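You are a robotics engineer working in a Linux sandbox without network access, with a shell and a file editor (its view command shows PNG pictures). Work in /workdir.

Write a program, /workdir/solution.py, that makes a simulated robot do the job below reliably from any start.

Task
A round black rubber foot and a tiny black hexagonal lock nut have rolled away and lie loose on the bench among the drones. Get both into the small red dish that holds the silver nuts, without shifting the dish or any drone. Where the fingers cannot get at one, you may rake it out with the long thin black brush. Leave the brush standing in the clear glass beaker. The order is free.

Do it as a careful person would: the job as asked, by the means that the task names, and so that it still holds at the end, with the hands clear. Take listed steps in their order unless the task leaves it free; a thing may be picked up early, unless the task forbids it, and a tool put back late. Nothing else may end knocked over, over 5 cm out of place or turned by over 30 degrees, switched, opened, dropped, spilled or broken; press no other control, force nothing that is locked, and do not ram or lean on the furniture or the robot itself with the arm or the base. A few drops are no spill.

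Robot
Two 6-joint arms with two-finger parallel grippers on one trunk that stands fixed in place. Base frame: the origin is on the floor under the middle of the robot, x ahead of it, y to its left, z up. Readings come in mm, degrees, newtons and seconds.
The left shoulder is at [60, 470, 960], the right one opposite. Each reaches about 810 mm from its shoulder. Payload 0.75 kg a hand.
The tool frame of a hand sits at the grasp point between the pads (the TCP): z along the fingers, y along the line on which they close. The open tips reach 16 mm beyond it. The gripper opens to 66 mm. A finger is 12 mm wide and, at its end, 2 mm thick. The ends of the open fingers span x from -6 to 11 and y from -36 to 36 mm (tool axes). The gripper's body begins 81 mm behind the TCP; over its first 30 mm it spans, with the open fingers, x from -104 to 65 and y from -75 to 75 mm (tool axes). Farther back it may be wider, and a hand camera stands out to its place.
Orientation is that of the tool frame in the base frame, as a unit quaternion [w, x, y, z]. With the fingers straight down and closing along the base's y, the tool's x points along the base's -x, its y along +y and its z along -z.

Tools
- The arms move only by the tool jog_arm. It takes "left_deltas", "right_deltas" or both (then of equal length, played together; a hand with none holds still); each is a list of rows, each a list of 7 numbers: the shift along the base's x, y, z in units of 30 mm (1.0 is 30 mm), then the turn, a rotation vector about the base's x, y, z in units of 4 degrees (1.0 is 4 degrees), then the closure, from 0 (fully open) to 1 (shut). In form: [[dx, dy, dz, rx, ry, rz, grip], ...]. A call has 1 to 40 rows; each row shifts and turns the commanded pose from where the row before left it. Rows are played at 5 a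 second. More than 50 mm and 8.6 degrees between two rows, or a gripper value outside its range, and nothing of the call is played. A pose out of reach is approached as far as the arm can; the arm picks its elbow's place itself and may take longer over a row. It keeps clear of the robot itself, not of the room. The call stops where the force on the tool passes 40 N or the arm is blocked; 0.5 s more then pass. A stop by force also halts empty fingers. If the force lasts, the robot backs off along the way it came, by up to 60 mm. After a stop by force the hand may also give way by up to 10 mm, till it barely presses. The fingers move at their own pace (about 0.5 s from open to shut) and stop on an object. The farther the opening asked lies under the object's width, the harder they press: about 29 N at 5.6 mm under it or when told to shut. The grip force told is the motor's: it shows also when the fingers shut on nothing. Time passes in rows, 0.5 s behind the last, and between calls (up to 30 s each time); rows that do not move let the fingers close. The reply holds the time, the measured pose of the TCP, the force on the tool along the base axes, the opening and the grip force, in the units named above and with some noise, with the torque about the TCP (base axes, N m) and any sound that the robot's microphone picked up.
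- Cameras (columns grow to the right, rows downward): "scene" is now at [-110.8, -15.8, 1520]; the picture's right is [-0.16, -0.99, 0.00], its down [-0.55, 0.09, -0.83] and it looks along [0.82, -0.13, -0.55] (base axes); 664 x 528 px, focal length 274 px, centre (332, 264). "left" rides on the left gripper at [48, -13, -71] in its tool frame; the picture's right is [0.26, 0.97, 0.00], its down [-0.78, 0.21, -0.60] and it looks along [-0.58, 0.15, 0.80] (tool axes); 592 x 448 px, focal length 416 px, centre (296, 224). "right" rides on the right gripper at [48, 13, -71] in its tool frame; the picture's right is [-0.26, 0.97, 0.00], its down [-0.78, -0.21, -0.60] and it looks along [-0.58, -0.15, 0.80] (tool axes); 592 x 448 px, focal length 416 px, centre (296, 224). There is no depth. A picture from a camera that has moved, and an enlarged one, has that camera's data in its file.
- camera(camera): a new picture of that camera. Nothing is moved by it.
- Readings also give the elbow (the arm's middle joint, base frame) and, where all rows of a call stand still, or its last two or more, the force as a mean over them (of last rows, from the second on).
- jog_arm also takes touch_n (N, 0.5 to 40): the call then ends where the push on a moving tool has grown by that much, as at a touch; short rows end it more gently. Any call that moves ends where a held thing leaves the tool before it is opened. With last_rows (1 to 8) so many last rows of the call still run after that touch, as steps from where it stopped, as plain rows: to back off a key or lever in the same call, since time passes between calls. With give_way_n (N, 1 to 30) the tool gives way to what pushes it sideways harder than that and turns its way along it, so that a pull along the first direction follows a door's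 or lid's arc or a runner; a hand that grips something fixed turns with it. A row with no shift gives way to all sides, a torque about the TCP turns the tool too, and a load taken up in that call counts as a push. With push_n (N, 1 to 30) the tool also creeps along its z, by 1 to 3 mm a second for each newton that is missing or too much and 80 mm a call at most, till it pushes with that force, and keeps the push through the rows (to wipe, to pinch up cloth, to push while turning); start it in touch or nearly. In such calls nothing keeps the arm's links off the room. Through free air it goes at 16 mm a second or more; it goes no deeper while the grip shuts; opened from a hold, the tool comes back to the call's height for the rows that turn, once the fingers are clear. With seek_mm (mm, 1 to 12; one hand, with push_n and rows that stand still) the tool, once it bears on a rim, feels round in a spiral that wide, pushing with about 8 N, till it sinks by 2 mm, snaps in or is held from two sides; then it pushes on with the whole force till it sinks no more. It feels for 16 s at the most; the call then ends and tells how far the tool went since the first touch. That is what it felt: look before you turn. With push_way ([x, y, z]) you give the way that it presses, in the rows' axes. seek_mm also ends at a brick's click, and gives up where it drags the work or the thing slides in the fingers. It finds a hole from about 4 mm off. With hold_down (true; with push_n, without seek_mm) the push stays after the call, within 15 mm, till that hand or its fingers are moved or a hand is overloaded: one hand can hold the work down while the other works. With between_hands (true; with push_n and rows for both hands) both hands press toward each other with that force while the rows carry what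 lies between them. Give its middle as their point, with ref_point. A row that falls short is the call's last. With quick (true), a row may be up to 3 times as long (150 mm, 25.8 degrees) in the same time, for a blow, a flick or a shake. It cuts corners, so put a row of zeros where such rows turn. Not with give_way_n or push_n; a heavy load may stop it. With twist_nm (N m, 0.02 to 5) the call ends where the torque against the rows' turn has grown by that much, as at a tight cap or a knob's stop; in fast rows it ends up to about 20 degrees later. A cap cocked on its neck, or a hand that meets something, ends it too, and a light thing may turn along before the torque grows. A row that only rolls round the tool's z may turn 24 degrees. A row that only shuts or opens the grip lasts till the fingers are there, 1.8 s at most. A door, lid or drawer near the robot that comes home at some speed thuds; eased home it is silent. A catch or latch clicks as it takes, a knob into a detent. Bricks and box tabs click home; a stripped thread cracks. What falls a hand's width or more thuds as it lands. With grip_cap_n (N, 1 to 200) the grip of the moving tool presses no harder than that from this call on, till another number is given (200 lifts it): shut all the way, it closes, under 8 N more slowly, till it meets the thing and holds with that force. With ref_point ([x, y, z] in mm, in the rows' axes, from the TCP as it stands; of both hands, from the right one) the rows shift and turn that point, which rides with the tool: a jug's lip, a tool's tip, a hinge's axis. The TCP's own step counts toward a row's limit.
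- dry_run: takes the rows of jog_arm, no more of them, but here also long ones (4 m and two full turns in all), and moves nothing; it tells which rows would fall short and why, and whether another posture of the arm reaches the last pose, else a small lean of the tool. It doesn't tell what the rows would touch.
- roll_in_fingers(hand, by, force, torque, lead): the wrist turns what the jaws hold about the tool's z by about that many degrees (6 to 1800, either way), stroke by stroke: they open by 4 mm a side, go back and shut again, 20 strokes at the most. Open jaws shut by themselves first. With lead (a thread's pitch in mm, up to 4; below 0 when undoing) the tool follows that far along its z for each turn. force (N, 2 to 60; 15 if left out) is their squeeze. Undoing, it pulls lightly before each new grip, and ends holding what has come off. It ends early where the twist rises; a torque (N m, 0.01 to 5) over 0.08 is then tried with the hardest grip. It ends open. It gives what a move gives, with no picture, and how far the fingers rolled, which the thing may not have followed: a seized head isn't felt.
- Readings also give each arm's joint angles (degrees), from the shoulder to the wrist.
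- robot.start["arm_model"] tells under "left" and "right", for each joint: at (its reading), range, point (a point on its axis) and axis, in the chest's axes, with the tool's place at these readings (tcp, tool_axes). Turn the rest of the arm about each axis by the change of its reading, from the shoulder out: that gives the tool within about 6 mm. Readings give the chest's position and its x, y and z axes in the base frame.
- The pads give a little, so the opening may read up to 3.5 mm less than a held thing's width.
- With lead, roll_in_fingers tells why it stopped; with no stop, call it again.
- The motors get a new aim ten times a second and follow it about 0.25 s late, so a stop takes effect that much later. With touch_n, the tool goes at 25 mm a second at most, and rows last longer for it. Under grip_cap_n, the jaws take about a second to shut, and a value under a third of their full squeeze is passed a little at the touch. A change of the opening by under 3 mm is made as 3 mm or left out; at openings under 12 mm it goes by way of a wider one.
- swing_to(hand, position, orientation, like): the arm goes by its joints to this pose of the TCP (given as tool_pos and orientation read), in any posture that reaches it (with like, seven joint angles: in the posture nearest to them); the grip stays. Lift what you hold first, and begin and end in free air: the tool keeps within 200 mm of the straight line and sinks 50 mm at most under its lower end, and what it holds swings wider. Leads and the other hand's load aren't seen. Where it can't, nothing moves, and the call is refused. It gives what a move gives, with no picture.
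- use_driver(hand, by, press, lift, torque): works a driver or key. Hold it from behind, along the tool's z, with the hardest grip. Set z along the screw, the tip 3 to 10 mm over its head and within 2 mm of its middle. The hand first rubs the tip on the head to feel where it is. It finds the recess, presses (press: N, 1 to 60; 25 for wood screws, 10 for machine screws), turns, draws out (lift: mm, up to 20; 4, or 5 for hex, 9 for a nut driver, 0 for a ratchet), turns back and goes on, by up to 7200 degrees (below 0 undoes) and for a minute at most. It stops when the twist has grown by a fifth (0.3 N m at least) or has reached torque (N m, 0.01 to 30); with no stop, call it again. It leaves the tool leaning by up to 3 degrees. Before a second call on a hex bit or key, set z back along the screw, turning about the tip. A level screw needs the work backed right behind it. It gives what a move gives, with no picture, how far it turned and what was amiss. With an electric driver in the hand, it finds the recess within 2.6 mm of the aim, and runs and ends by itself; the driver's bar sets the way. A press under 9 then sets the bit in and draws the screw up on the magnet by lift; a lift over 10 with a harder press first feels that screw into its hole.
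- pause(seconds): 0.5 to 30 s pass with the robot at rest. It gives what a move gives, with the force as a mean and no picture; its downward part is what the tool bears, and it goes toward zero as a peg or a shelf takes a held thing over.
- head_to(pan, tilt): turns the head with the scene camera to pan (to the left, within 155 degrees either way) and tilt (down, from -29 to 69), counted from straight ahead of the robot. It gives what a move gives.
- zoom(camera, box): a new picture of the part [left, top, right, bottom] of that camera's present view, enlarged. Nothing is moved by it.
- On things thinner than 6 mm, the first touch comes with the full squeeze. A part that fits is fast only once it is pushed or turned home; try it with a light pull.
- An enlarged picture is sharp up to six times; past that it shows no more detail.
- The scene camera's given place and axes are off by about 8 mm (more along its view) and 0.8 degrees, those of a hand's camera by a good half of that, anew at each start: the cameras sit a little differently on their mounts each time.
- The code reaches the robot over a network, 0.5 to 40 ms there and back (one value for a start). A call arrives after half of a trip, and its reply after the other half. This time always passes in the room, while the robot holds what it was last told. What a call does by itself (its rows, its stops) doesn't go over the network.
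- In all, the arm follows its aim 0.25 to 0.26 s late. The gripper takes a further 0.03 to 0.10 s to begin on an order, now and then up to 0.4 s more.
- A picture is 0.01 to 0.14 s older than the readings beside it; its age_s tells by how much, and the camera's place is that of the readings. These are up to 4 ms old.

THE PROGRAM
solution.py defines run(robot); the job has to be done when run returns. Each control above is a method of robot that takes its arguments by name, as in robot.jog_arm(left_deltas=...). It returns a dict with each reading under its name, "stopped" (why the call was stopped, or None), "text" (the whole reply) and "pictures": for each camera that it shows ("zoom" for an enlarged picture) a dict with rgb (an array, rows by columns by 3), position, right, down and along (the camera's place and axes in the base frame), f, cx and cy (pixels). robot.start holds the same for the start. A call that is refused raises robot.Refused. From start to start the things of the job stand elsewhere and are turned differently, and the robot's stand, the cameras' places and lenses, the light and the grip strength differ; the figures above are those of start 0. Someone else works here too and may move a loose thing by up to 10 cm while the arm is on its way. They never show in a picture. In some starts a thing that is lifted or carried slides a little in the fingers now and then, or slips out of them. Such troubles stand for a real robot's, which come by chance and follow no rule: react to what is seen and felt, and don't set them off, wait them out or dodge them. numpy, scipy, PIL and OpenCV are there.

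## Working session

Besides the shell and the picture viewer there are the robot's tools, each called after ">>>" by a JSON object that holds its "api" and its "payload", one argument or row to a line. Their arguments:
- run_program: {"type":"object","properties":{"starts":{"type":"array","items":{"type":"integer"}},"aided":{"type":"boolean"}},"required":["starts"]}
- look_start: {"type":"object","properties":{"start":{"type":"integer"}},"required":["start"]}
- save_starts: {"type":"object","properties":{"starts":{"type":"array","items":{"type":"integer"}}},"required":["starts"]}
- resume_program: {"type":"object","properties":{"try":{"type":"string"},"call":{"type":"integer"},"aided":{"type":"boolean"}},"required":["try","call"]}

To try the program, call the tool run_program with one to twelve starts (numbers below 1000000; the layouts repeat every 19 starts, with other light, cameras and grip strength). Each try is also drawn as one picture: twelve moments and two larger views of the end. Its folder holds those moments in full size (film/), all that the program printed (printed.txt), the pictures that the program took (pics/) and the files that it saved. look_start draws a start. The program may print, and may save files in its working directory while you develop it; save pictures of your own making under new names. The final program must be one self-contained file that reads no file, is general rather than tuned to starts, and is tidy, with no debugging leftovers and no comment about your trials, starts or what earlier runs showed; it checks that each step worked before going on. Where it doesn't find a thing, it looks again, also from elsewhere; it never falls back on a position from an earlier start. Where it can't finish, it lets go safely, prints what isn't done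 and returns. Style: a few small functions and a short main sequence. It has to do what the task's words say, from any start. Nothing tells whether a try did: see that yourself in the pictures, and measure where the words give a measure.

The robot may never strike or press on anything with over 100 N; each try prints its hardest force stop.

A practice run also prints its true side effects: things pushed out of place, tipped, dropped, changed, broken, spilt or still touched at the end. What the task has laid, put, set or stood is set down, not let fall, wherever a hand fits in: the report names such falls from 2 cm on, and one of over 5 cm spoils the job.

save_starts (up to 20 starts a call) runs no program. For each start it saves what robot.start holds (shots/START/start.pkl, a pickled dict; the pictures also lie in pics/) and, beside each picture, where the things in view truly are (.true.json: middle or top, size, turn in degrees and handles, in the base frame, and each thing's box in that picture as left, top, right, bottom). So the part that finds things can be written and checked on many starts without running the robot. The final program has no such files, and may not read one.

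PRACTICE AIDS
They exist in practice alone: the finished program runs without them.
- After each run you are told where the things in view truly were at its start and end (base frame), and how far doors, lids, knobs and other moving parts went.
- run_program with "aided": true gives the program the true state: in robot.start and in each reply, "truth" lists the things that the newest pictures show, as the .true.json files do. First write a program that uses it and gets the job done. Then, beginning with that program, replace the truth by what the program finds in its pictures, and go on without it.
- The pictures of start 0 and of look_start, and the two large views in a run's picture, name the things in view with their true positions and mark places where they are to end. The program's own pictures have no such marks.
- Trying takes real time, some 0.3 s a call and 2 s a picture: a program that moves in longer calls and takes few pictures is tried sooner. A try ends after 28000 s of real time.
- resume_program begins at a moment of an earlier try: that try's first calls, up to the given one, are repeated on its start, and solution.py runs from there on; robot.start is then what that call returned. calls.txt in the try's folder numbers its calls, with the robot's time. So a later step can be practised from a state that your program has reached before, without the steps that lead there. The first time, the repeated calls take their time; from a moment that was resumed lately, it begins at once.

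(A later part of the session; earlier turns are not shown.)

View /tmp/a.png

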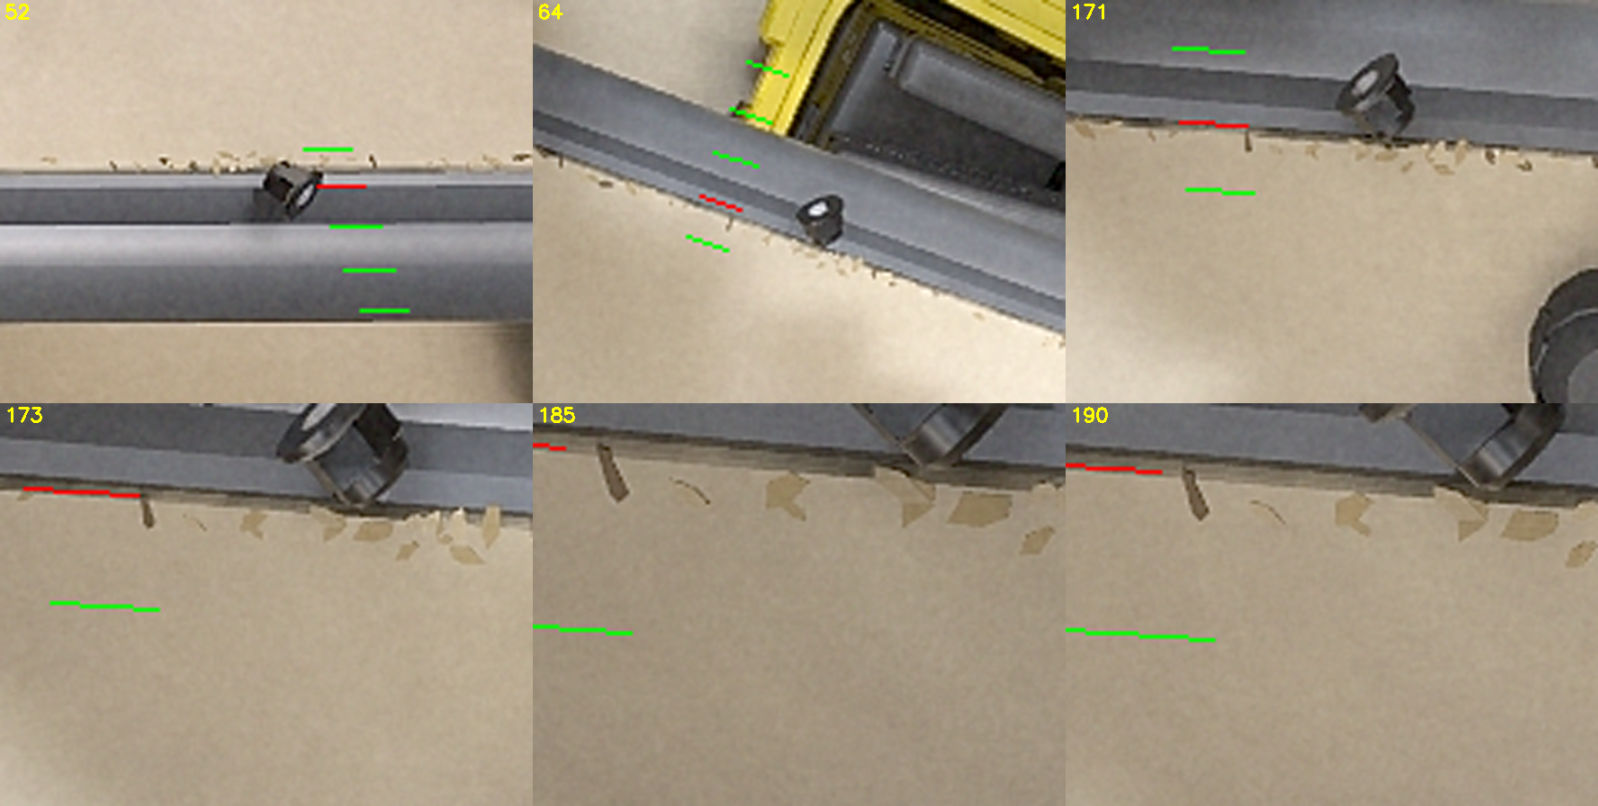

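```bash
cd /workdir; ls dev | head -100; wc -l dev/m_*.py; cat dev/build.sh; cat dev/m_head.py dev/m_see.py
```

```text
bak36
bak40
base0.py
brief.sh
build.sh
calls.py
cols.py
e.py
ed.py
exp.py
kin0.py
lagan.py
lib.py
m_arm.py
m_head.py
m_job.py
m_see.py
m_view.py
mos.py
mt.py
old1
pnp0.py
replay.py
res.py
show.py
spy.py
t1.py
t10.py
t11.py
t12.py
t13.py
t14.py
t15.py
t16.py
t17.py
t18.py
t19.py
t2.py
t20.py
t21.py
t22.py
t23.py
t24.py
t25.py
t26.py
t27.py
t28.py
t29.py
t3.py
t30.py
t31.py
t32.py
t33.py
t34.py
t35.py
t36.py
t37.py
t38.py
t39.py
t4.py
t40.py
t41.py
t5.py
t50.py
t51.py
t52.py
t53.py
t54.py
t55.py
t56.py
t57.py
t58.py
t59.py
t6.py
t60.py
t61.py
t62.py
t63.py
t64.py
t65.py
t66.py
t67.py
t68.py
t69.py
t7.py
t70.py
t8.py
t9.py
tips.py
x1.py
x2.py
x3.py
  220 dev/m_arm.py
  121 dev/m_head.py
  376 dev/m_job.py
  311 dev/m_see.py
   39 dev/m_view.py
 1067 total
cd /workdir; cat dev/m_head.py dev/m_see.py dev/m_arm.py dev/m_job.py ${1:+dev/$1.py} dev/spy.py > solution.py; python -m py_compile solution.py
"""Put the rubber foot and the lock nut into the red dish and stand the brush in the beaker.

The head camera finds the things, a hand's camera steers the last of the way, and the fingers feel for the bench.
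After every go the head camera checks what is done. Lengths are in mm and angles in degrees.
"""
from collections import namedtuple
from itertools import product

import cv2
import numpy as np
from scipy.optimize import least_squares
from scipy.spatial import ConvexHull, KDTree
from scipy.spatial.transform import Rotation

# area: of the outline; likeness and black: the least match of that outline and the least black share within it;
# opening and hover: of the fingers round the thing and over the bench; squeeze (N), lift and roll: how it may be
# carried; rings: radius and height of level cuts
Thing = namedtuple("Thing", "name width height area likeness black opening hover squeeze lift roll rings")
Dish = namedtuple("Dish", "middle rot seen misfit")         # seen: the length of outline that fits
Sight = namedtuple("Sight", "place heading view outline")
Load = namedtuple("Load", "thing pos rot base")             # the pose of the pick; the thing's base in the tool frame

NUT = Thing("lock nut", 11, 8, 77, 0.5, 0.45, 31, 1.2, 11, 62, 40, ((5, 0), (5.1, 0.9), (4.1, 5.2), (3, 7.7)))
FOOT = Thing("rubber foot", 25, 23, 570, 0.78, 0.84, 45, 7, 200, 55, 0, ((9, 0), (11.6, 4), (11.8, 17.3), (5.8, 21.8)))
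BRUSH = Thing("brush", 9, 12, None, None, None, 44, 1.2, 200, 205, None, None)
SPARE = NUT._replace(name="silver nut")
THINGS = NUT, FOOT, BRUSH
BENCH, RIM = 900.0, 995.0                                   # heights of the bench top and of the beaker's rim
BEAKER_RADIUS = 35
ACROSS_FLATS = 9.35                                         # the most that the fingers read on two flats of the nut
DISH_CORE = np.array([36.3, 31.7, 0])                       # from the dish's middle to that of a rounded corner
NECK, HANDLE = 21, 130                                      # from the brush's head to the grip and to its end
LOOKOUTS = ((330, 60), (330, 180), (330, 300), (440, 300),  # where the left hand looks in a search
            (440, 180), (440, 60), (570, 130), (570, 300))
TRIES, ROUNDS = 3, 2

UP = np.array([0.0, 0.0, 1.0])
BACK = np.array([0.3, 0.0, -1.0])                           # way out from a thing that keeps it in sight, tool frame
FULL_OPEN = 66.0
TOUCH = 8                                                   # newtons; friction alone resists a sinking tool with less
JOINT_LOW = np.array([-170, -95, 40, -170, 12, -168])
JOINT_HIGH = np.array([170, 66, 165, 170, 122, 168])
FRICTION = np.array([0.13, 1.0, 0.42, 0.1, 0.25, 0.15])     # how far a moving joint trails
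SAG = np.array([0, -1.15, -0.25, 0, -0.05, 0])              # how far the weight pulls it off
FINGER_SIDES = (([7, 4.9, 16], [14, 8.9, -6], [0.4, 0.4, 0.6]),     # a fingertip's outline: from, to, outward
                ([7, 0, 16], [-1.8, 0, 16], [0, -0.8, 0.3]),
                ([-1.8, 0, 16], [-8.4, 1.8, -6], [0, -0.9, 0]))


class Trouble(Exception):
    """A step did not work; the caller looks again and retries."""


class Missing(Trouble):
    """The thing is not to be had where it was seen."""


# ---------------------------------------------------------------- shapes


def turn(axes, degrees):
    return Rotation.from_euler(axes, degrees, degrees=True).as_matrix()


def bearing(vector):
    return np.degrees(np.arctan2(vector[1], vector[0]))


def tool_rot(heading, tilt):
    """Fingers down, then tilted toward heading; the camera rides on the side behind them."""
    return turn("ZY", [heading, 180 - tilt])


def heading_of(rot):
    return bearing(rot[:, 2] - rot[:, 0])


def tilt_of(rot):
    return np.degrees(np.arctan2(np.hypot(*rot[:2, 2]), -rot[2, 2]))


def circle(radius, count=36):
    angles = np.linspace(0, 2 * np.pi, count, endpoint=False)
    return radius * np.c_[np.cos(angles), np.sin(angles), np.zeros(count)]


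def grid(middle, half_x, half_y, z, step=1.0):
    x, y = np.meshgrid(np.arange(-half_x, half_x + step, step), np.arange(-half_y, half_y + step, step))
    return np.dstack([x + middle[0], y + middle[1], np.full(x.shape, z)])


def dish_ring(radius, z):
    """The corners of a level line round the dish, in its own frame."""
    ring = circle(1, 24) @ turn("z", 7.5)
    return ring * radius + np.sign(ring) * DISH_CORE + z * UP


def dish_wall():
    """Points in the dish's wall, in its own frame."""
    plan = grid([0, 0], 52, 48, 0, 2).reshape(-1, 3)
    out = np.linalg.norm(np.maximum(abs(plan) - DISH_CORE, 0), axis=1)
    return np.vstack([plan[(out > 9) & (out < 15.5)] + up * UP for up in (2, 8, 15, 22)])


def finger_edges(opening):
    """Points just inside and just outside the outline of both fingertips, in the tool frame."""
    edge = np.array([np.vstack([np.linspace(start, end, 14) + way * np.array(out) for start, end, out in FINGER_SIDES])
                     for way in (-1, 1)])
    return np.hstack([(edge + [0, opening / 2, 0]) * [1, side, 1] for side in (-1, 1)])


def finger_points(opening):
    """Points on the fingers, in the tool frame."""
    return np.array([(2.5 + x * (4.5 + 0.35 * up), side * (opening / 2 + 2 + 0.2 * up), 16 - up)
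                     for up, x, side in product((0, 4, 8, 14, 20, 30, 45, 65), (-1, 0, 1), (-1, 1))])


def hand_points(opening):
    """Points on the fingers and under the gripper's body and camera, in the tool frame."""
    body, camera = grid([-20, 0], 85, 76.5, -81, 17), grid([65, 0], 0, 76.5, -111, 17)
    return np.vstack([finger_points(opening), body.reshape(-1, 3), camera.reshape(-1, 3)])


# ---------------------------------------------------------------- seeing


def disc(radius):
    return cv2.getStructuringElement(cv2.MORPH_ELLIPSE, (2 * int(radius) + 1,) * 2)


def outlines(mask):
    """The outline of each patch of a mask, also of those that lie in another's hole."""
    found, tree = cv2.findContours(np.uint8(mask), cv2.RETR_CCOMP, cv2.CHAIN_APPROX_NONE)
    return [points[:, 0] for i, points in enumerate(found) if tree[0, i, 3] < 0 and len(points) > 12]


def distance_to(mask):
    return cv2.distanceTransform(np.uint8(~mask), cv2.DIST_L2, 3)


class View:
    """A picture with its camera, sorted into bare bench, black things and red things."""

    def __init__(self, picture):
        self.eye = np.array(picture["position"], float)
        self.axes = np.array([picture["right"], picture["down"], picture["along"]])
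        self.f, self.middle = picture["f"], np.array([picture["cx"], picture["cy"]]) - 0.5
        self.rgb = cv2.GaussianBlur(picture["rgb"].astype(np.float32), (0, 0), 0.9) + 2
        self.size = np.array(self.rgb.shape[1::-1])
        self.shown = np.ones(self.rgb.shape[:2], bool)
        r, g, b = self.rgb.transpose(2, 0, 1)
        beige = (g > 70) & (g > 0.8 * r) & (b > 0.55 * r) & (b < 0.98 * r)
        r, g, b = (self.rgb / (np.median(self.rgb[beige], axis=0) if beige.any() else 150)).transpose(2, 0, 1)
        coarse = cv2.resize(g, None, fx=0.125, fy=0.125, interpolation=cv2.INTER_AREA)
        light = cv2.blur(cv2.morphologyEx(coarse, cv2.MORPH_CLOSE, disc(14)), (5, 5))
        shade = g / np.maximum(cv2.resize(light, tuple(self.size)), 0.55)
        tone = shade * (1 - 1.6 * np.clip(b / r - 1.05, 0, 0.22))
        coloured = (r > 1.25 * g + 0.03) | (g > 1.25 * r + 0.03)
        self.ridge = cv2.morphologyEx(shade, cv2.MORPH_BLACKHAT, disc(3))       # thin dark lines
        self.red = r > 1.55 * g + 0.04
        self.black = (tone < 0.36) & ~coloured
        self.bare = (tone >= 0.36) & ~coloured & ((b < 1.25 * r + 0.02) | (self.rgb[..., 0] > 235))

    def keep(self, shown):
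        """Leave out all but this part of the picture."""
        self.shown, self.black, self.red = shown, self.black & shown, self.red & shown
        return self

    def project(self, points):
        local = (points - self.eye) @ self.axes.T
        return local[..., :2] / np.maximum(local[..., 2:], 1) * self.f + self.middle

    def hull(self, points):
        """The outline in the picture of a body with these points."""
        return cv2.convexHull(self.project(points).astype(np.float32))[:, 0]

    def filled(self, outline):
        return cv2.fillPoly(np.zeros(self.shown.shape, np.uint8), [np.rint(outline).astype(np.int32)], 1) > 0

    def away_from(self, outline):
        """For each pixel, the millimetres by which it lies outside the outline of a thing on the bench."""
        return distance_to(self.filled(outline)) / self.scale(self.on_level(outline.mean(axis=0), BENCH + 10))

    def rays(self, pixels):
        rays = (pixels - self.middle) / self.f @ self.axes[:2] + self.axes[2]
        return rays / np.linalg.norm(rays, axis=-1, keepdims=True)

    def on_level(self, pixels, z):
        """Where the rays through these pixels meet the height z."""
        rays = self.rays(pixels)
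        return self.eye + rays * (z - self.eye[2]) / np.minimum(rays[..., 2:], -0.01)

    def slid(self, point, z):
        """The point, moved along its ray to the height z."""
        return self.on_level(self.project(point), z)

    def scale(self, point):
        """Pixels to the millimetre around a point."""
        offset = point - self.eye
        return self.f * np.sqrt(np.linalg.norm(offset) / (offset @ self.axes[2]) ** 3)

    def sample(self, image, points):
        """What an image of this view holds where these points appear; zero outside it."""
        u, v = np.moveaxis(np.rint(self.project(points)).astype(int), -1, 0)
        inside = (u >= 0) & (v >= 0) & (u < self.size[0]) & (v < self.size[1])
        return image[v * inside, u * inside] * inside


def head_view(robot):
    """The head camera's picture, and the bench top in it enlarged in three parts that are set side by side."""
    whole = View(robot.camera(camera="scene")["pictures"]["scene"])
    top, (width, height) = whole.project(np.array([730, 0, RIM]))[1], whole.size * 5 / 16
    parts = [robot.zoom(camera="scene", box=[left, top, left + width, top + height])["pictures"]["zoom"]
             for left in whole.size[0] / 2 + width * np.array([-1.5, -0.5, 0.5])]
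    view = View(dict(parts[0], rgb=np.hstack([part["rgb"] for part in parts])))
    labels = cv2.connectedComponents(np.uint8(view.bare), connectivity=4)[1]
    bench = labels == np.bincount(labels[labels > 0], minlength=2)[1:].argmax() + 1
    return whole, view.keep(np.maximum.accumulate(bench[::-1])[::-1])


def close_up(robot, camera, view, point, half):
    """An enlargement of the camera's view that reaches half millimetres to either side of the point."""
    size = view.size * min(2 * half * view.scale(point) / view.size[0], 1)
    corner = np.clip(view.project(point) - size / 2, 0, view.size - size)
    near = View(robot.zoom(camera=camera, box=np.r_[corner, corner + size].round(2).tolist())["pictures"]["zoom"])
    near.eye = view.eye
    return near


def patches(view, mask, z):
    """Hull, place (at the height z) and area in mm2 of each patch that lies wholly in the picture."""
    for outline in outlines(mask):
        hull = cv2.convexHull(outline)[:, 0]
        moments = cv2.moments(hull)
        if moments["m00"] > 20 and (hull > 0).all() and (hull < view.size - 1).all():
            place = view.on_level(np.array([moments["m10"], moments["m01"]]) / moments["m00"], z)
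            yield hull, place, moments["m00"] / view.scale(place) ** 2


def edge_scores(view, pairs, places, penalty=1):
    """For each place of a grid, the share of the pairs of points that straddle a dark thing's edge when set there."""
    inner, outer = view.sample(np.log(view.rgb.max(axis=2)), places[:, :, None, None] + pairs).transpose(2, 0, 1, 3)
    return cv2.GaussianBlur(np.clip(2 * (outer - inner), -penalty, 1).mean(axis=2), (0, 0), 1.0)


def lump_hull(view, thing, base):
    return view.hull(np.vstack([circle(radius) + base + z * UP for radius, z in thing.rings]))


def wire_at(view, hull):
    """How clearly a thin dark line leads to this patch, as one does to a drone's aerial."""
    away = view.away_from(hull)
    return view.ridge[(away > 2.5) & (away < 6)].max(initial=0)


def match_lump(view, thing, base, within, penalty=1):
    """Where on the level of base the nut's or the foot's outline fits best, and how well; bright edges cost penalty."""
    hull = lump_hull(view, thing, base)
    hull = np.vstack([hull, hull[:1]])
    way = np.r_[0, np.cumsum(np.linalg.norm(np.diff(hull, axis=0), axis=1))]
    outline = np.transpose([np.interp(np.arange(60) * way[-1] / 60, way, column) for column in hull.T])
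    out = (np.roll(outline, -1, axis=0) - np.roll(outline, 1, axis=0))[:, ::-1] * [1, -1]
    middle = base + thing.height / 2 * UP
    out *= view.scale(middle) * (0.3 + thing.width / 35) / np.linalg.norm(out, axis=1, keepdims=True)
    pairs = view.eye + view.rays(np.array([outline - out, outline + out])) * np.linalg.norm(middle - view.eye) - middle
    places = grid(base, within, within, base[2], 0.5)
    scores = np.max([edge_scores(view, pairs * size + middle - base, places, penalty)
                     for size in (0.92, 1, 1.08)], axis=0)
    return places.reshape(-1, 3)[scores.argmax()], scores.max()


def beside_dish(view):
    """What stands on the bench, less the dish and the dark seam round it, which would join it to its neighbours."""
    for outline in sorted(outlines(view.red), key=cv2.contourArea)[-1:]:
        if cv2.contourArea(outline) > 2000 * view.scale(view.on_level(outline.mean(axis=0), BENCH + 15)) ** 2:
            return ~view.bare & (view.away_from(cv2.convexHull(outline)[:, 0]) > 3)
    return ~view.bare


def find_lumps(view, thing, among):
    """The black patches of the thing's size and outline that no wire leads to, the likeliest first."""
    found = []
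    for hull, place, area in patches(view, beside_dish(view) & among, BENCH + 0.45 * thing.height):
        misfit = abs(np.log(area / thing.area))
        short, long = sorted(cv2.minAreaRect(hull)[1])
        if misfit < 0.6 and long < 1.6 * short:
            black, wire = view.black[view.filled(hull)].mean(), wire_at(view, hull)
            if black > thing.black and wire < 0.4:
                base, score = match_lump(view, thing, np.r_[place[:2], BENCH], 6)
                if score > thing.likeness:
                    found.append((misfit - black + 4 * wire - score, Sight(base, None, view, hull)))
    return [sight for _, sight in sorted(found, key=lambda pair: pair[0])]


def as_brush(points, slack):
    """If these points of a 0.5 mm grid form a head and a handle: where the two meet, and the handle's heading."""
    handle = points
    for _ in range(3):
        if len(handle) < 1000:
            return None
        middle, axis = handle.mean(axis=0), np.linalg.eigh(np.cov(handle.T))[1][:, 2]
        along = (points - middle) @ axis
        slices = ((along - along.min()) / 2).astype(int)
        widths = np.bincount(slices) / 8
        wide = widths > np.median(widths) + 7
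        handle = points[~wide[slices] & (widths[slices] > 0.7 * np.median(widths))]
    if 4 < np.median(widths) < 14.5 and 0.02 < wide.mean() < 0.33:
        start = min(along[wide[slices]], key=abs)
        if abs(along - start).max() > HANDLE - slack:
            return np.r_[(middle + start * axis)[:2], BENCH], bearing(-start * axis)
    return None


def find_brushes(view, slack, among):
    """The long black patches that have the shape of the lying brush."""
    for outline in outlines(view.black & among):
        rim = view.on_level(outline, BENCH + 6)[:, :2]
        low, high = rim.min(axis=0), rim.max(axis=0)
        if 90 < np.linalg.norm(high - low) < 260:
            places = grid((low + high) / 2, *(high - low) / 2, BENCH + 6, 0.5)
            if found := as_brush(places[view.sample(view.filled(outline), places)], slack):
                yield Sight(*found, view, outline)


def find(view, thing, slack=12, among=True):
    """All that looks like the thing among these pixels and within reach; the brush may seem short by slack."""
    sights = find_brushes(view, slack, among) if thing is BRUSH else find_lumps(view, thing, among)
    return [sight for sight in sights if 200 < sight.place[0] < 700 and abs(sight.place[1]) < 440]


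def fit_dish(view, middle, yaw):
    """Fit the dish to the red outline. Where something hides a part, the outline runs inside and counts for little."""
    shell, scale = np.vstack([dish_ring(14.7, 8), dish_ring(15.4, 17), dish_ring(13.5, 22.2)]), view.scale(middle)
    solid = cv2.morphologyEx(np.uint8(view.red), cv2.MORPH_OPEN, disc(2 * scale))
    outline = np.vstack([np.zeros((0, 2), int)] + outlines(solid))
    near = np.linalg.norm(view.on_level(outline, middle[2] + 15) - middle, axis=1) < 110
    outline = outline[near & ((outline > 1) & (outline < view.size - 2)).all(axis=1)][::3]

    def pose(change):
        return middle + change[:3], turn("zxy", change[3:] + [yaw, 0, 0])

    def gaps(change, give_outside, give_inside):
        pos, rot = pose(change)
        sides = ConvexHull(view.project(shell @ rot.T + pos)).equations
        outside = (outline @ sides[:, :2].T + sides[:, 2]).max(axis=1) / scale
        give = np.where(outside > 0, give_outside, give_inside)
        return np.r_[give * np.arctan(outside / give), change / [100, 100, 8, 20, 1, 1]]

    change = np.zeros(6)
    for give in (20, 2), (4, 0.7), (0.5, 0.5):
        fit = least_squares(gaps, change, args=give, max_nfev=30)
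        change = fit.x
    return Dish(*pose(change), (abs(fit.fun[:-6]) < 0.5).sum() * 3 / scale, fit.cost)


def find_dish(view):
    """The fitted dish, if the largest red patch has its size."""
    for outline in sorted(outlines(view.red), key=cv2.contourArea)[-1:]:
        (x, y), sides, yaw = cv2.minAreaRect(view.on_level(outline, BENCH + 15)[:, :2].astype(np.float32))
        if 85 < min(sides) and max(sides) < 140:
            fits = [fit_dish(view, np.array([x, y, BENCH]), yaw + extra) for extra in (0, 90)]
            return min(fits, key=lambda dish: dish.misfit)
    return None


def dish_contents(view, dish):
    """The things that show in the dish, each with its spot in the dish's frame."""
    scale, mouth = view.scale(dish.middle), view.filled(view.hull(dish_ring(10, 22) @ dish.rot.T + dish.middle))
    glow = view.rgb[..., 0] * mouth / np.percentile(view.rgb[mouth, 0], 70)
    dark, dim = mouth & (glow < 0.25), glow < 0.65 * cv2.morphologyEx(glow, cv2.MORPH_CLOSE, disc(7 * scale))
    rest, spots, contents = mouth & (dark | dim | ~view.red), grid([0, 0], 41, 36, 0).reshape(-1, 3), []
    for thing, mask, needed in (FOOT, rest, 0.8), (NUT, dark, 0.14), (SPARE, rest, 0.6):
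        body = np.vstack([circle(radius * part, 12) + (z + 2) * UP for radius, z in thing.rings for part in (0.5, 1)])
        points = (spots[:, None] + body) @ dish.rot.T + dish.middle
        while (cover := view.sample(mask & rest, points).mean(axis=1)).max() > needed:
            contents.append((thing, spots[cover.argmax()]))
            rest = rest & (view.away_from(view.hull(points[cover.argmax()])) > thing.width / 10)
    return contents


def clutter(view, place, outline):
    """Points that may belong to something other than the dish or, given its outline, the thing at this place."""
    others, points = view.shown & ~view.bare, []
    if outline is not None:
        others &= view.away_from(outline) > 3
    if dish := find_dish(view):
        wall = dish_wall() @ dish.rot.T
        others &= view.away_from(view.hull(wall + dish.middle)) > 8
        points += [] if outline is None else [wall + view.slid(dish.middle, BENCH)]
    for up in range(8, 90, 8):
        if up <= 16:                                        # higher than that, a thing needs something under it
            places = grid(place, 180, 180, BENCH, 3).reshape(-1, 3)
        places = places[view.sample(others, places + up * UP)]
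        points.append(places + up * UP)
    return np.vstack(points)


def find_beaker(view, middle, half_x, half_y):
    """The middle of the beaker's rim, which shows as a thin dark ring, or None."""
    places, score = grid(middle, half_x, half_y, RIM), 0
    lines = view.sample(np.clip(view.ridge / 0.1, 0, 1), places).astype(np.float32)
    for radius in BEAKER_RADIUS + np.array([-1, 1, 3]):
        off = abs(np.linalg.norm(grid([0, 0], 46, 46, 0), axis=2) - radius)
        on, beside = off < 1, (off > 4) & (off < 8)
        ring = on / on.sum() - 1.5 * beside / beside.sum()
        score = np.maximum(score, cv2.filter2D(lines, -1, ring, borderType=cv2.BORDER_CONSTANT))
    return places.reshape(-1, 3)[score.argmax()] if score.max() > 0.29 else None


def clear_sight(view, point):
    """The least shift of the point toward the camera, on its level, after which nothing black lies behind it."""
    scale = view.scale(point)
    room = distance_to(cv2.morphologyEx(np.uint8(view.black), cv2.MORPH_OPEN, disc(2 * scale)) > 0) / scale
    shifts = np.arange(0, 101, 10)[:, None] * turn("z", bearing(view.eye - point))[:, 0]
    return shifts[np.minimum(view.sample(room, point + shifts), 25).argmax()]


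def brush_end(view, before, expected):
    """The point nearest to the expected one on the ray through the hanging brush's lower end, or None."""
    pixels = np.dstack(np.meshgrid(*map(np.arange, view.size)))
    new = view.black & (view.rgb[..., 1] < 0.6 * before.sample(before.rgb[..., 1], view.on_level(pixels, RIM)))
    rays = view.rays(pixels[cv2.morphologyEx(np.uint8(new), cv2.MORPH_OPEN, disc(2 * view.scale(expected))) > 0])
    points = view.eye + rays * (rays @ (expected - view.eye))[:, None]
    points = points[np.linalg.norm(points - expected, axis=1) < 50]
    return points[np.argsort(points[:, 2])[:40]].mean(axis=0) if len(points) > 100 else None


def brush_stands(view, beaker):
    """Whether a black rod runs from the beaker's floor to its rim; the scale on the glass may hide a part of it."""
    floor = np.vstack([circle(radius) for radius in range(4, 29, 4)]) + [*beaker[:2], BENCH + 6]
    rods = np.linspace(floor[:, None], beaker + circle(BEAKER_RADIUS - 4, 72), 20)
    return view.sample(view.black, rods).mean(axis=0).max() > 0.55
```

```bash
cd /workdir; cat dev/m_arm.py
```

```text
# ---------------------------------------------------------------- moving


class Arm:
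    """One arm, steered joint by joint so that sag and friction can be allowed for."""

    def __init__(self, robot, side):
        self.robot, self.side = robot, side
        model = robot.start["arm_model"][side]
        shoulder, elbow, wrist = np.array(model["point"])[[1, 3, 5]]
        self.shoulder = shoulder + robot.start["chest position"]
        links = np.diff([shoulder, elbow, wrist, model["tcp"]], axis=0)
        self.upper, self.fore, self.hand = np.linalg.norm(links, axis=1)
        self.crook = model["at"][3] - np.degrees(np.arccos(links[0] @ links[1] / self.upper / self.fore))
        self.sag, self.way, self.grip = SAG, np.zeros(6), 0.0
        self.read(robot.start)
        self.aim = self.pos, self.rot

    def fk(self, q):
        fore = turn("ZY", [q[0], q[1] + q[2]])
        rot = fore @ turn("ZYZ", q[3:])
        elbow = self.shoulder + self.upper * turn("ZY", [q[0], q[1] + self.crook])[:, 2]
        return elbow + self.fore * fore[:, 2] + self.hand * rot[:, 2], rot

    def ik(self, pos, rot):
        x, y, z = pos - self.hand * rot[:, 2] - self.shoulder
        cos = (x * x + y * y + z * z - self.upper ** 2 - self.fore ** 2) / (2 * self.upper * self.fore)
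        bend = np.arccos(np.clip(cos, -1, 1))
        rise = np.arctan2(self.fore * np.sin(bend), self.upper + self.fore * np.cos(bend))
        q = np.degrees([np.arctan2(y, x), np.arctan2(np.hypot(x, y), z) - rise, bend]) + [0, -self.crook, self.crook]
        wrist = Rotation.from_matrix(turn("ZY", [q[0], q[1] + q[2]]).T @ rot)
        return np.r_[q, wrist.as_euler("ZYZ", degrees=True)]

    def margin(self, pos, rot):
        """Degrees left to the nearest joint limit at this pose."""
        q = self.ik(pos, rot)
        return min((q - JOINT_LOW).min(), (JOINT_HIGH - q).min())

    def strain(self, pos, rot):
        """A cost for stretching the arm, whose friction then reads as a force near the one that stops it."""
        return max(0, 58 - self.ik(pos, rot)[2]) / 2

    def within_reach(self, pos, rot):
        """pos, drawn in toward the shoulder as far as the arm needs."""
        for part in np.linspace(0, 0.5, 51):
            nearer = pos + (self.shoulder - pos) * [part, part, 0]
            if self.ik(nearer, rot)[2] >= JOINT_LOW[2]:
                break
        return nearer

    def read(self, reply):
        self.pos = np.array(reply[self.side + "_tool_pos"])
        self.rot = Rotation.from_quat(reply[self.side + "_orientation"], scalar_first=True).as_matrix()
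        self.opening, self.upthrust = reply[self.side + "_opening"], reply[self.side + "_wrist_force"][2]
        self.q, self.parked = self.ik(self.pos, self.rot), False

    def play(self, rows, **options):
        for first in range(0, len(rows), 40):
            reply = self.robot.jog_arm(**{self.side + "_deltas": rows[first:first + 40]}, **options)
            self.read(reply)
            if reply["stopped"]:
                self.aim = self.pos, self.rot
                raise Trouble(reply["stopped"])

    def follow(self, path, free=True):
        """Play a list of joint postures, each aimed ahead by what the joints will trail."""
        before, rows = self.q, []
        for q in path:
            self.way = np.where(abs(q - before) > 0.06, np.sign(q - before), self.way)
            pos, rot = self.fk(q + self.sag + FRICTION * self.way)
            spin = Rotation.from_matrix(rot @ self.aim[1].T).as_rotvec(degrees=True)
            step = np.r_[(pos - self.aim[0]) / 30, spin / 4]
            parts = int(max(np.linalg.norm(step[:3]) / 1.6, np.linalg.norm(step[3:]) / 2.1)) + 1
            rows += [[*(step / parts).tolist(), self.grip]] * parts
            self.aim, before = (pos, rot), q
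        self.play(rows + [[0] * 6 + [self.grip]])
        if free:
            self.sag = self.sag + 0.4 * np.clip(path[-1] - self.q, -1, 1)

    def travel(self, pos, rot):
        """Go through free air, all joints in step."""
        goal = self.ik(pos, rot)
        count = int(max(abs(goal - self.q).max() / 6, np.linalg.norm(pos - self.pos) / 30)) + 2
        self.follow(np.linspace(self.q, goal, count + 1)[1:])

    def line(self, pos, rot, step=15, free=True):
        """Go in a straight line; free is false where the tool may touch something."""
        if self.ik(pos, rot)[2] < 20:
            raise Trouble(f"the {self.side} arm cannot reach there")
        spin = Rotation.from_matrix(rot @ self.rot.T).as_rotvec()
        count = int(max(np.linalg.norm(pos - self.pos) / step, np.degrees(np.linalg.norm(spin)) / 5)) + 1
        path = [self.ik(self.pos + (pos - self.pos) * part, Rotation.from_rotvec(spin * part).as_matrix() @ self.rot)
                for part in np.arange(1, count + 1) / count]
        self.follow(path, free)

    def nudge(self, up):
        self.aim = self.aim[0] + up * UP, self.aim[1]
        self.play([[0, 0, float(up) / 30, 0, 0, 0, self.grip], [0] * 6 + [self.grip]])

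    def lower_to(self, pos, rot):
        """Settle over pos and come straight down, so that the joints' friction holds no surprise at the end."""
        for _ in range(4):
            self.line(pos + 12 * UP, rot, 10)
            if np.linalg.norm((pos - self.pos)[:2]) < 1.5:
                break
        self.line(pos + 5 * UP, rot, 3, free=False)
        for _ in range(2):
            if self.pos[2] > pos[2] + 0.5 and self.upthrust < TOUCH:
                self.nudge(max(pos[2] - self.pos[2], -6))

    def touch_down(self):
        """Sink in short steps till something holds the tool up, then ease off."""
        start = self.pos[2]
        for height in start - np.arange(2, 61, 2):
            before = self.pos[2]
            self.nudge(-2)
            if self.pos[2] > max(height + 2.5, before - 1.4) and self.upthrust > TOUCH:
                return self.nudge(self.pos[2] - height)
            if self.pos[2] < start - 36:
                break
        raise Trouble("nothing was felt below the tool")

    def open_to(self, width, **options):
        self.grip = 1 - float(width) / FULL_OPEN
        self.play([[0] * 6 + [self.grip]] * 2, **options)

    def park(self):
        """Lift the hand out of the head camera's view; the closing swing sets the motors' aim to a known pose."""
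        pos, rot = self.shoulder + [200, -0.08 * self.shoulder[1], 270], tool_rot(0, 15)
        self.travel(pos, rot)
        quat = Rotation.from_matrix(rot).as_quat(scalar_first=True)
        self.read(self.robot.swing_to(hand=self.side, position=pos.tolist(), orientation=quat.tolist()))
        self.aim, self.sag, self.parked = (pos, rot), SAG, True


class Hand(Arm):
    """An arm with its camera and what it holds."""

    def __init__(self, robot, side):
        super().__init__(robot, side)
        told = (robot.start["pictures"][side]["position"] - self.pos) @ self.rot
        self.mounts = told + np.array([grid([0, 0], 18, 18, z, 0.5) for z in range(-15, 16, 3)]) @ turn("y", 30)
        self.evidence = np.zeros(self.mounts.shape[:3])
        self.load = None

    def look(self):
        """A picture, its camera moved to where the fingertips in all pictures so far show that it truly sits."""
        view = View(self.robot.camera(camera=self.side)["pictures"][self.side])
        if self.load is None:
            tips = finger_edges(self.opening) @ self.rot.T
            self.evidence += [edge_scores(view, tips, view.eye - layer @ self.rot.T) for layer in self.mounts]
        view.eye = self.pos + self.rot @ self.mounts.reshape(-1, 3)[self.evidence.argmax()]
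        return view

    def look_past_fingers(self):
        """A picture with the open fingers left out."""
        view, corners = self.look(), finger_edges(self.opening)[1].reshape(2, -1, 3)[:, [0, 14, 27]]
        (left, right), (width, height) = view.project(self.pos + corners @ self.rot.T), view.size
        free = np.vstack([[0, 0], [0, left[0, 1] + 30], left, [left[2, 0], height],
                          [right[2, 0] + 60, height], right[::-1], [width, right[0, 1] - 10], [width, 0]])
        return view.keep(view.filled(free))

    def look_down_at(self, place):
        rot = tool_rot(bearing(place - self.shoulder), 0)
        self.travel(self.within_reach(place + rot @ [75, 0, -260], rot), rot)
        return self.look_past_fingers()

    def tip_height(self):
        return self.pos[2] + (finger_points(self.opening) @ self.rot[2]).min()

    def holds(self):
        return self.load is not None and self.opening > 2

    def grasp(self, thing):
        if thing is not BRUSH:
            self.open_to(0, grip_cap_n=6)                   # gently at first, so that it settles between the pads
        for _ in range(TRIES):
            self.open_to(0, grip_cap_n=thing.squeeze)
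            if self.opening < thing.width + 1:
                break
            self.nudge(1.5)                                 # a light squeeze stalls where the tips rub the bench
        if not 0.55 * thing.width < self.opening < 1.15 * thing.width + 3:
            raise Trouble(f"the fingers missed the {thing.name}")

    def check_hold(self):
        if not self.holds():
            raise Trouble(f"the {self.load.thing.name} slipped")

    def let_go(self, wider):
        self.load = None
        self.open_to(min(self.opening + wider, FULL_OPEN))

    def put_back(self):
        """Set what is held down where it was taken."""
        thing, pos, rot, _ = self.load
        self.line(np.r_[self.pos[:2], max(self.pos[2], pos[2] + thing.lift)], self.rot)
        self.travel(pos + thing.lift * UP, rot)
        self.line(pos + 10 * UP, rot)
        self.touch_down()

    def withdraw(self):
        """Put back whatever is still held and park with open fingers. Tells whether the hand got there."""
        for _ in range(TRIES):
            try:
                if self.holds():
                    self.put_back()
                if self.grip == 1:
                    self.let_go(12)
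                if not self.parked:
                    above = np.r_[self.pos[:2] - 30 * self.rot[:2, 2], max(self.pos[2], RIM + 70)]
                    self.line(self.within_reach(above, self.rot), self.rot, 25)
                    self.grip = 0.0
                    self.park()
                return True
            except (Trouble, self.robot.Refused) as trouble:
                print("Trouble:", trouble)
        self.let_go(12)
        return False
```

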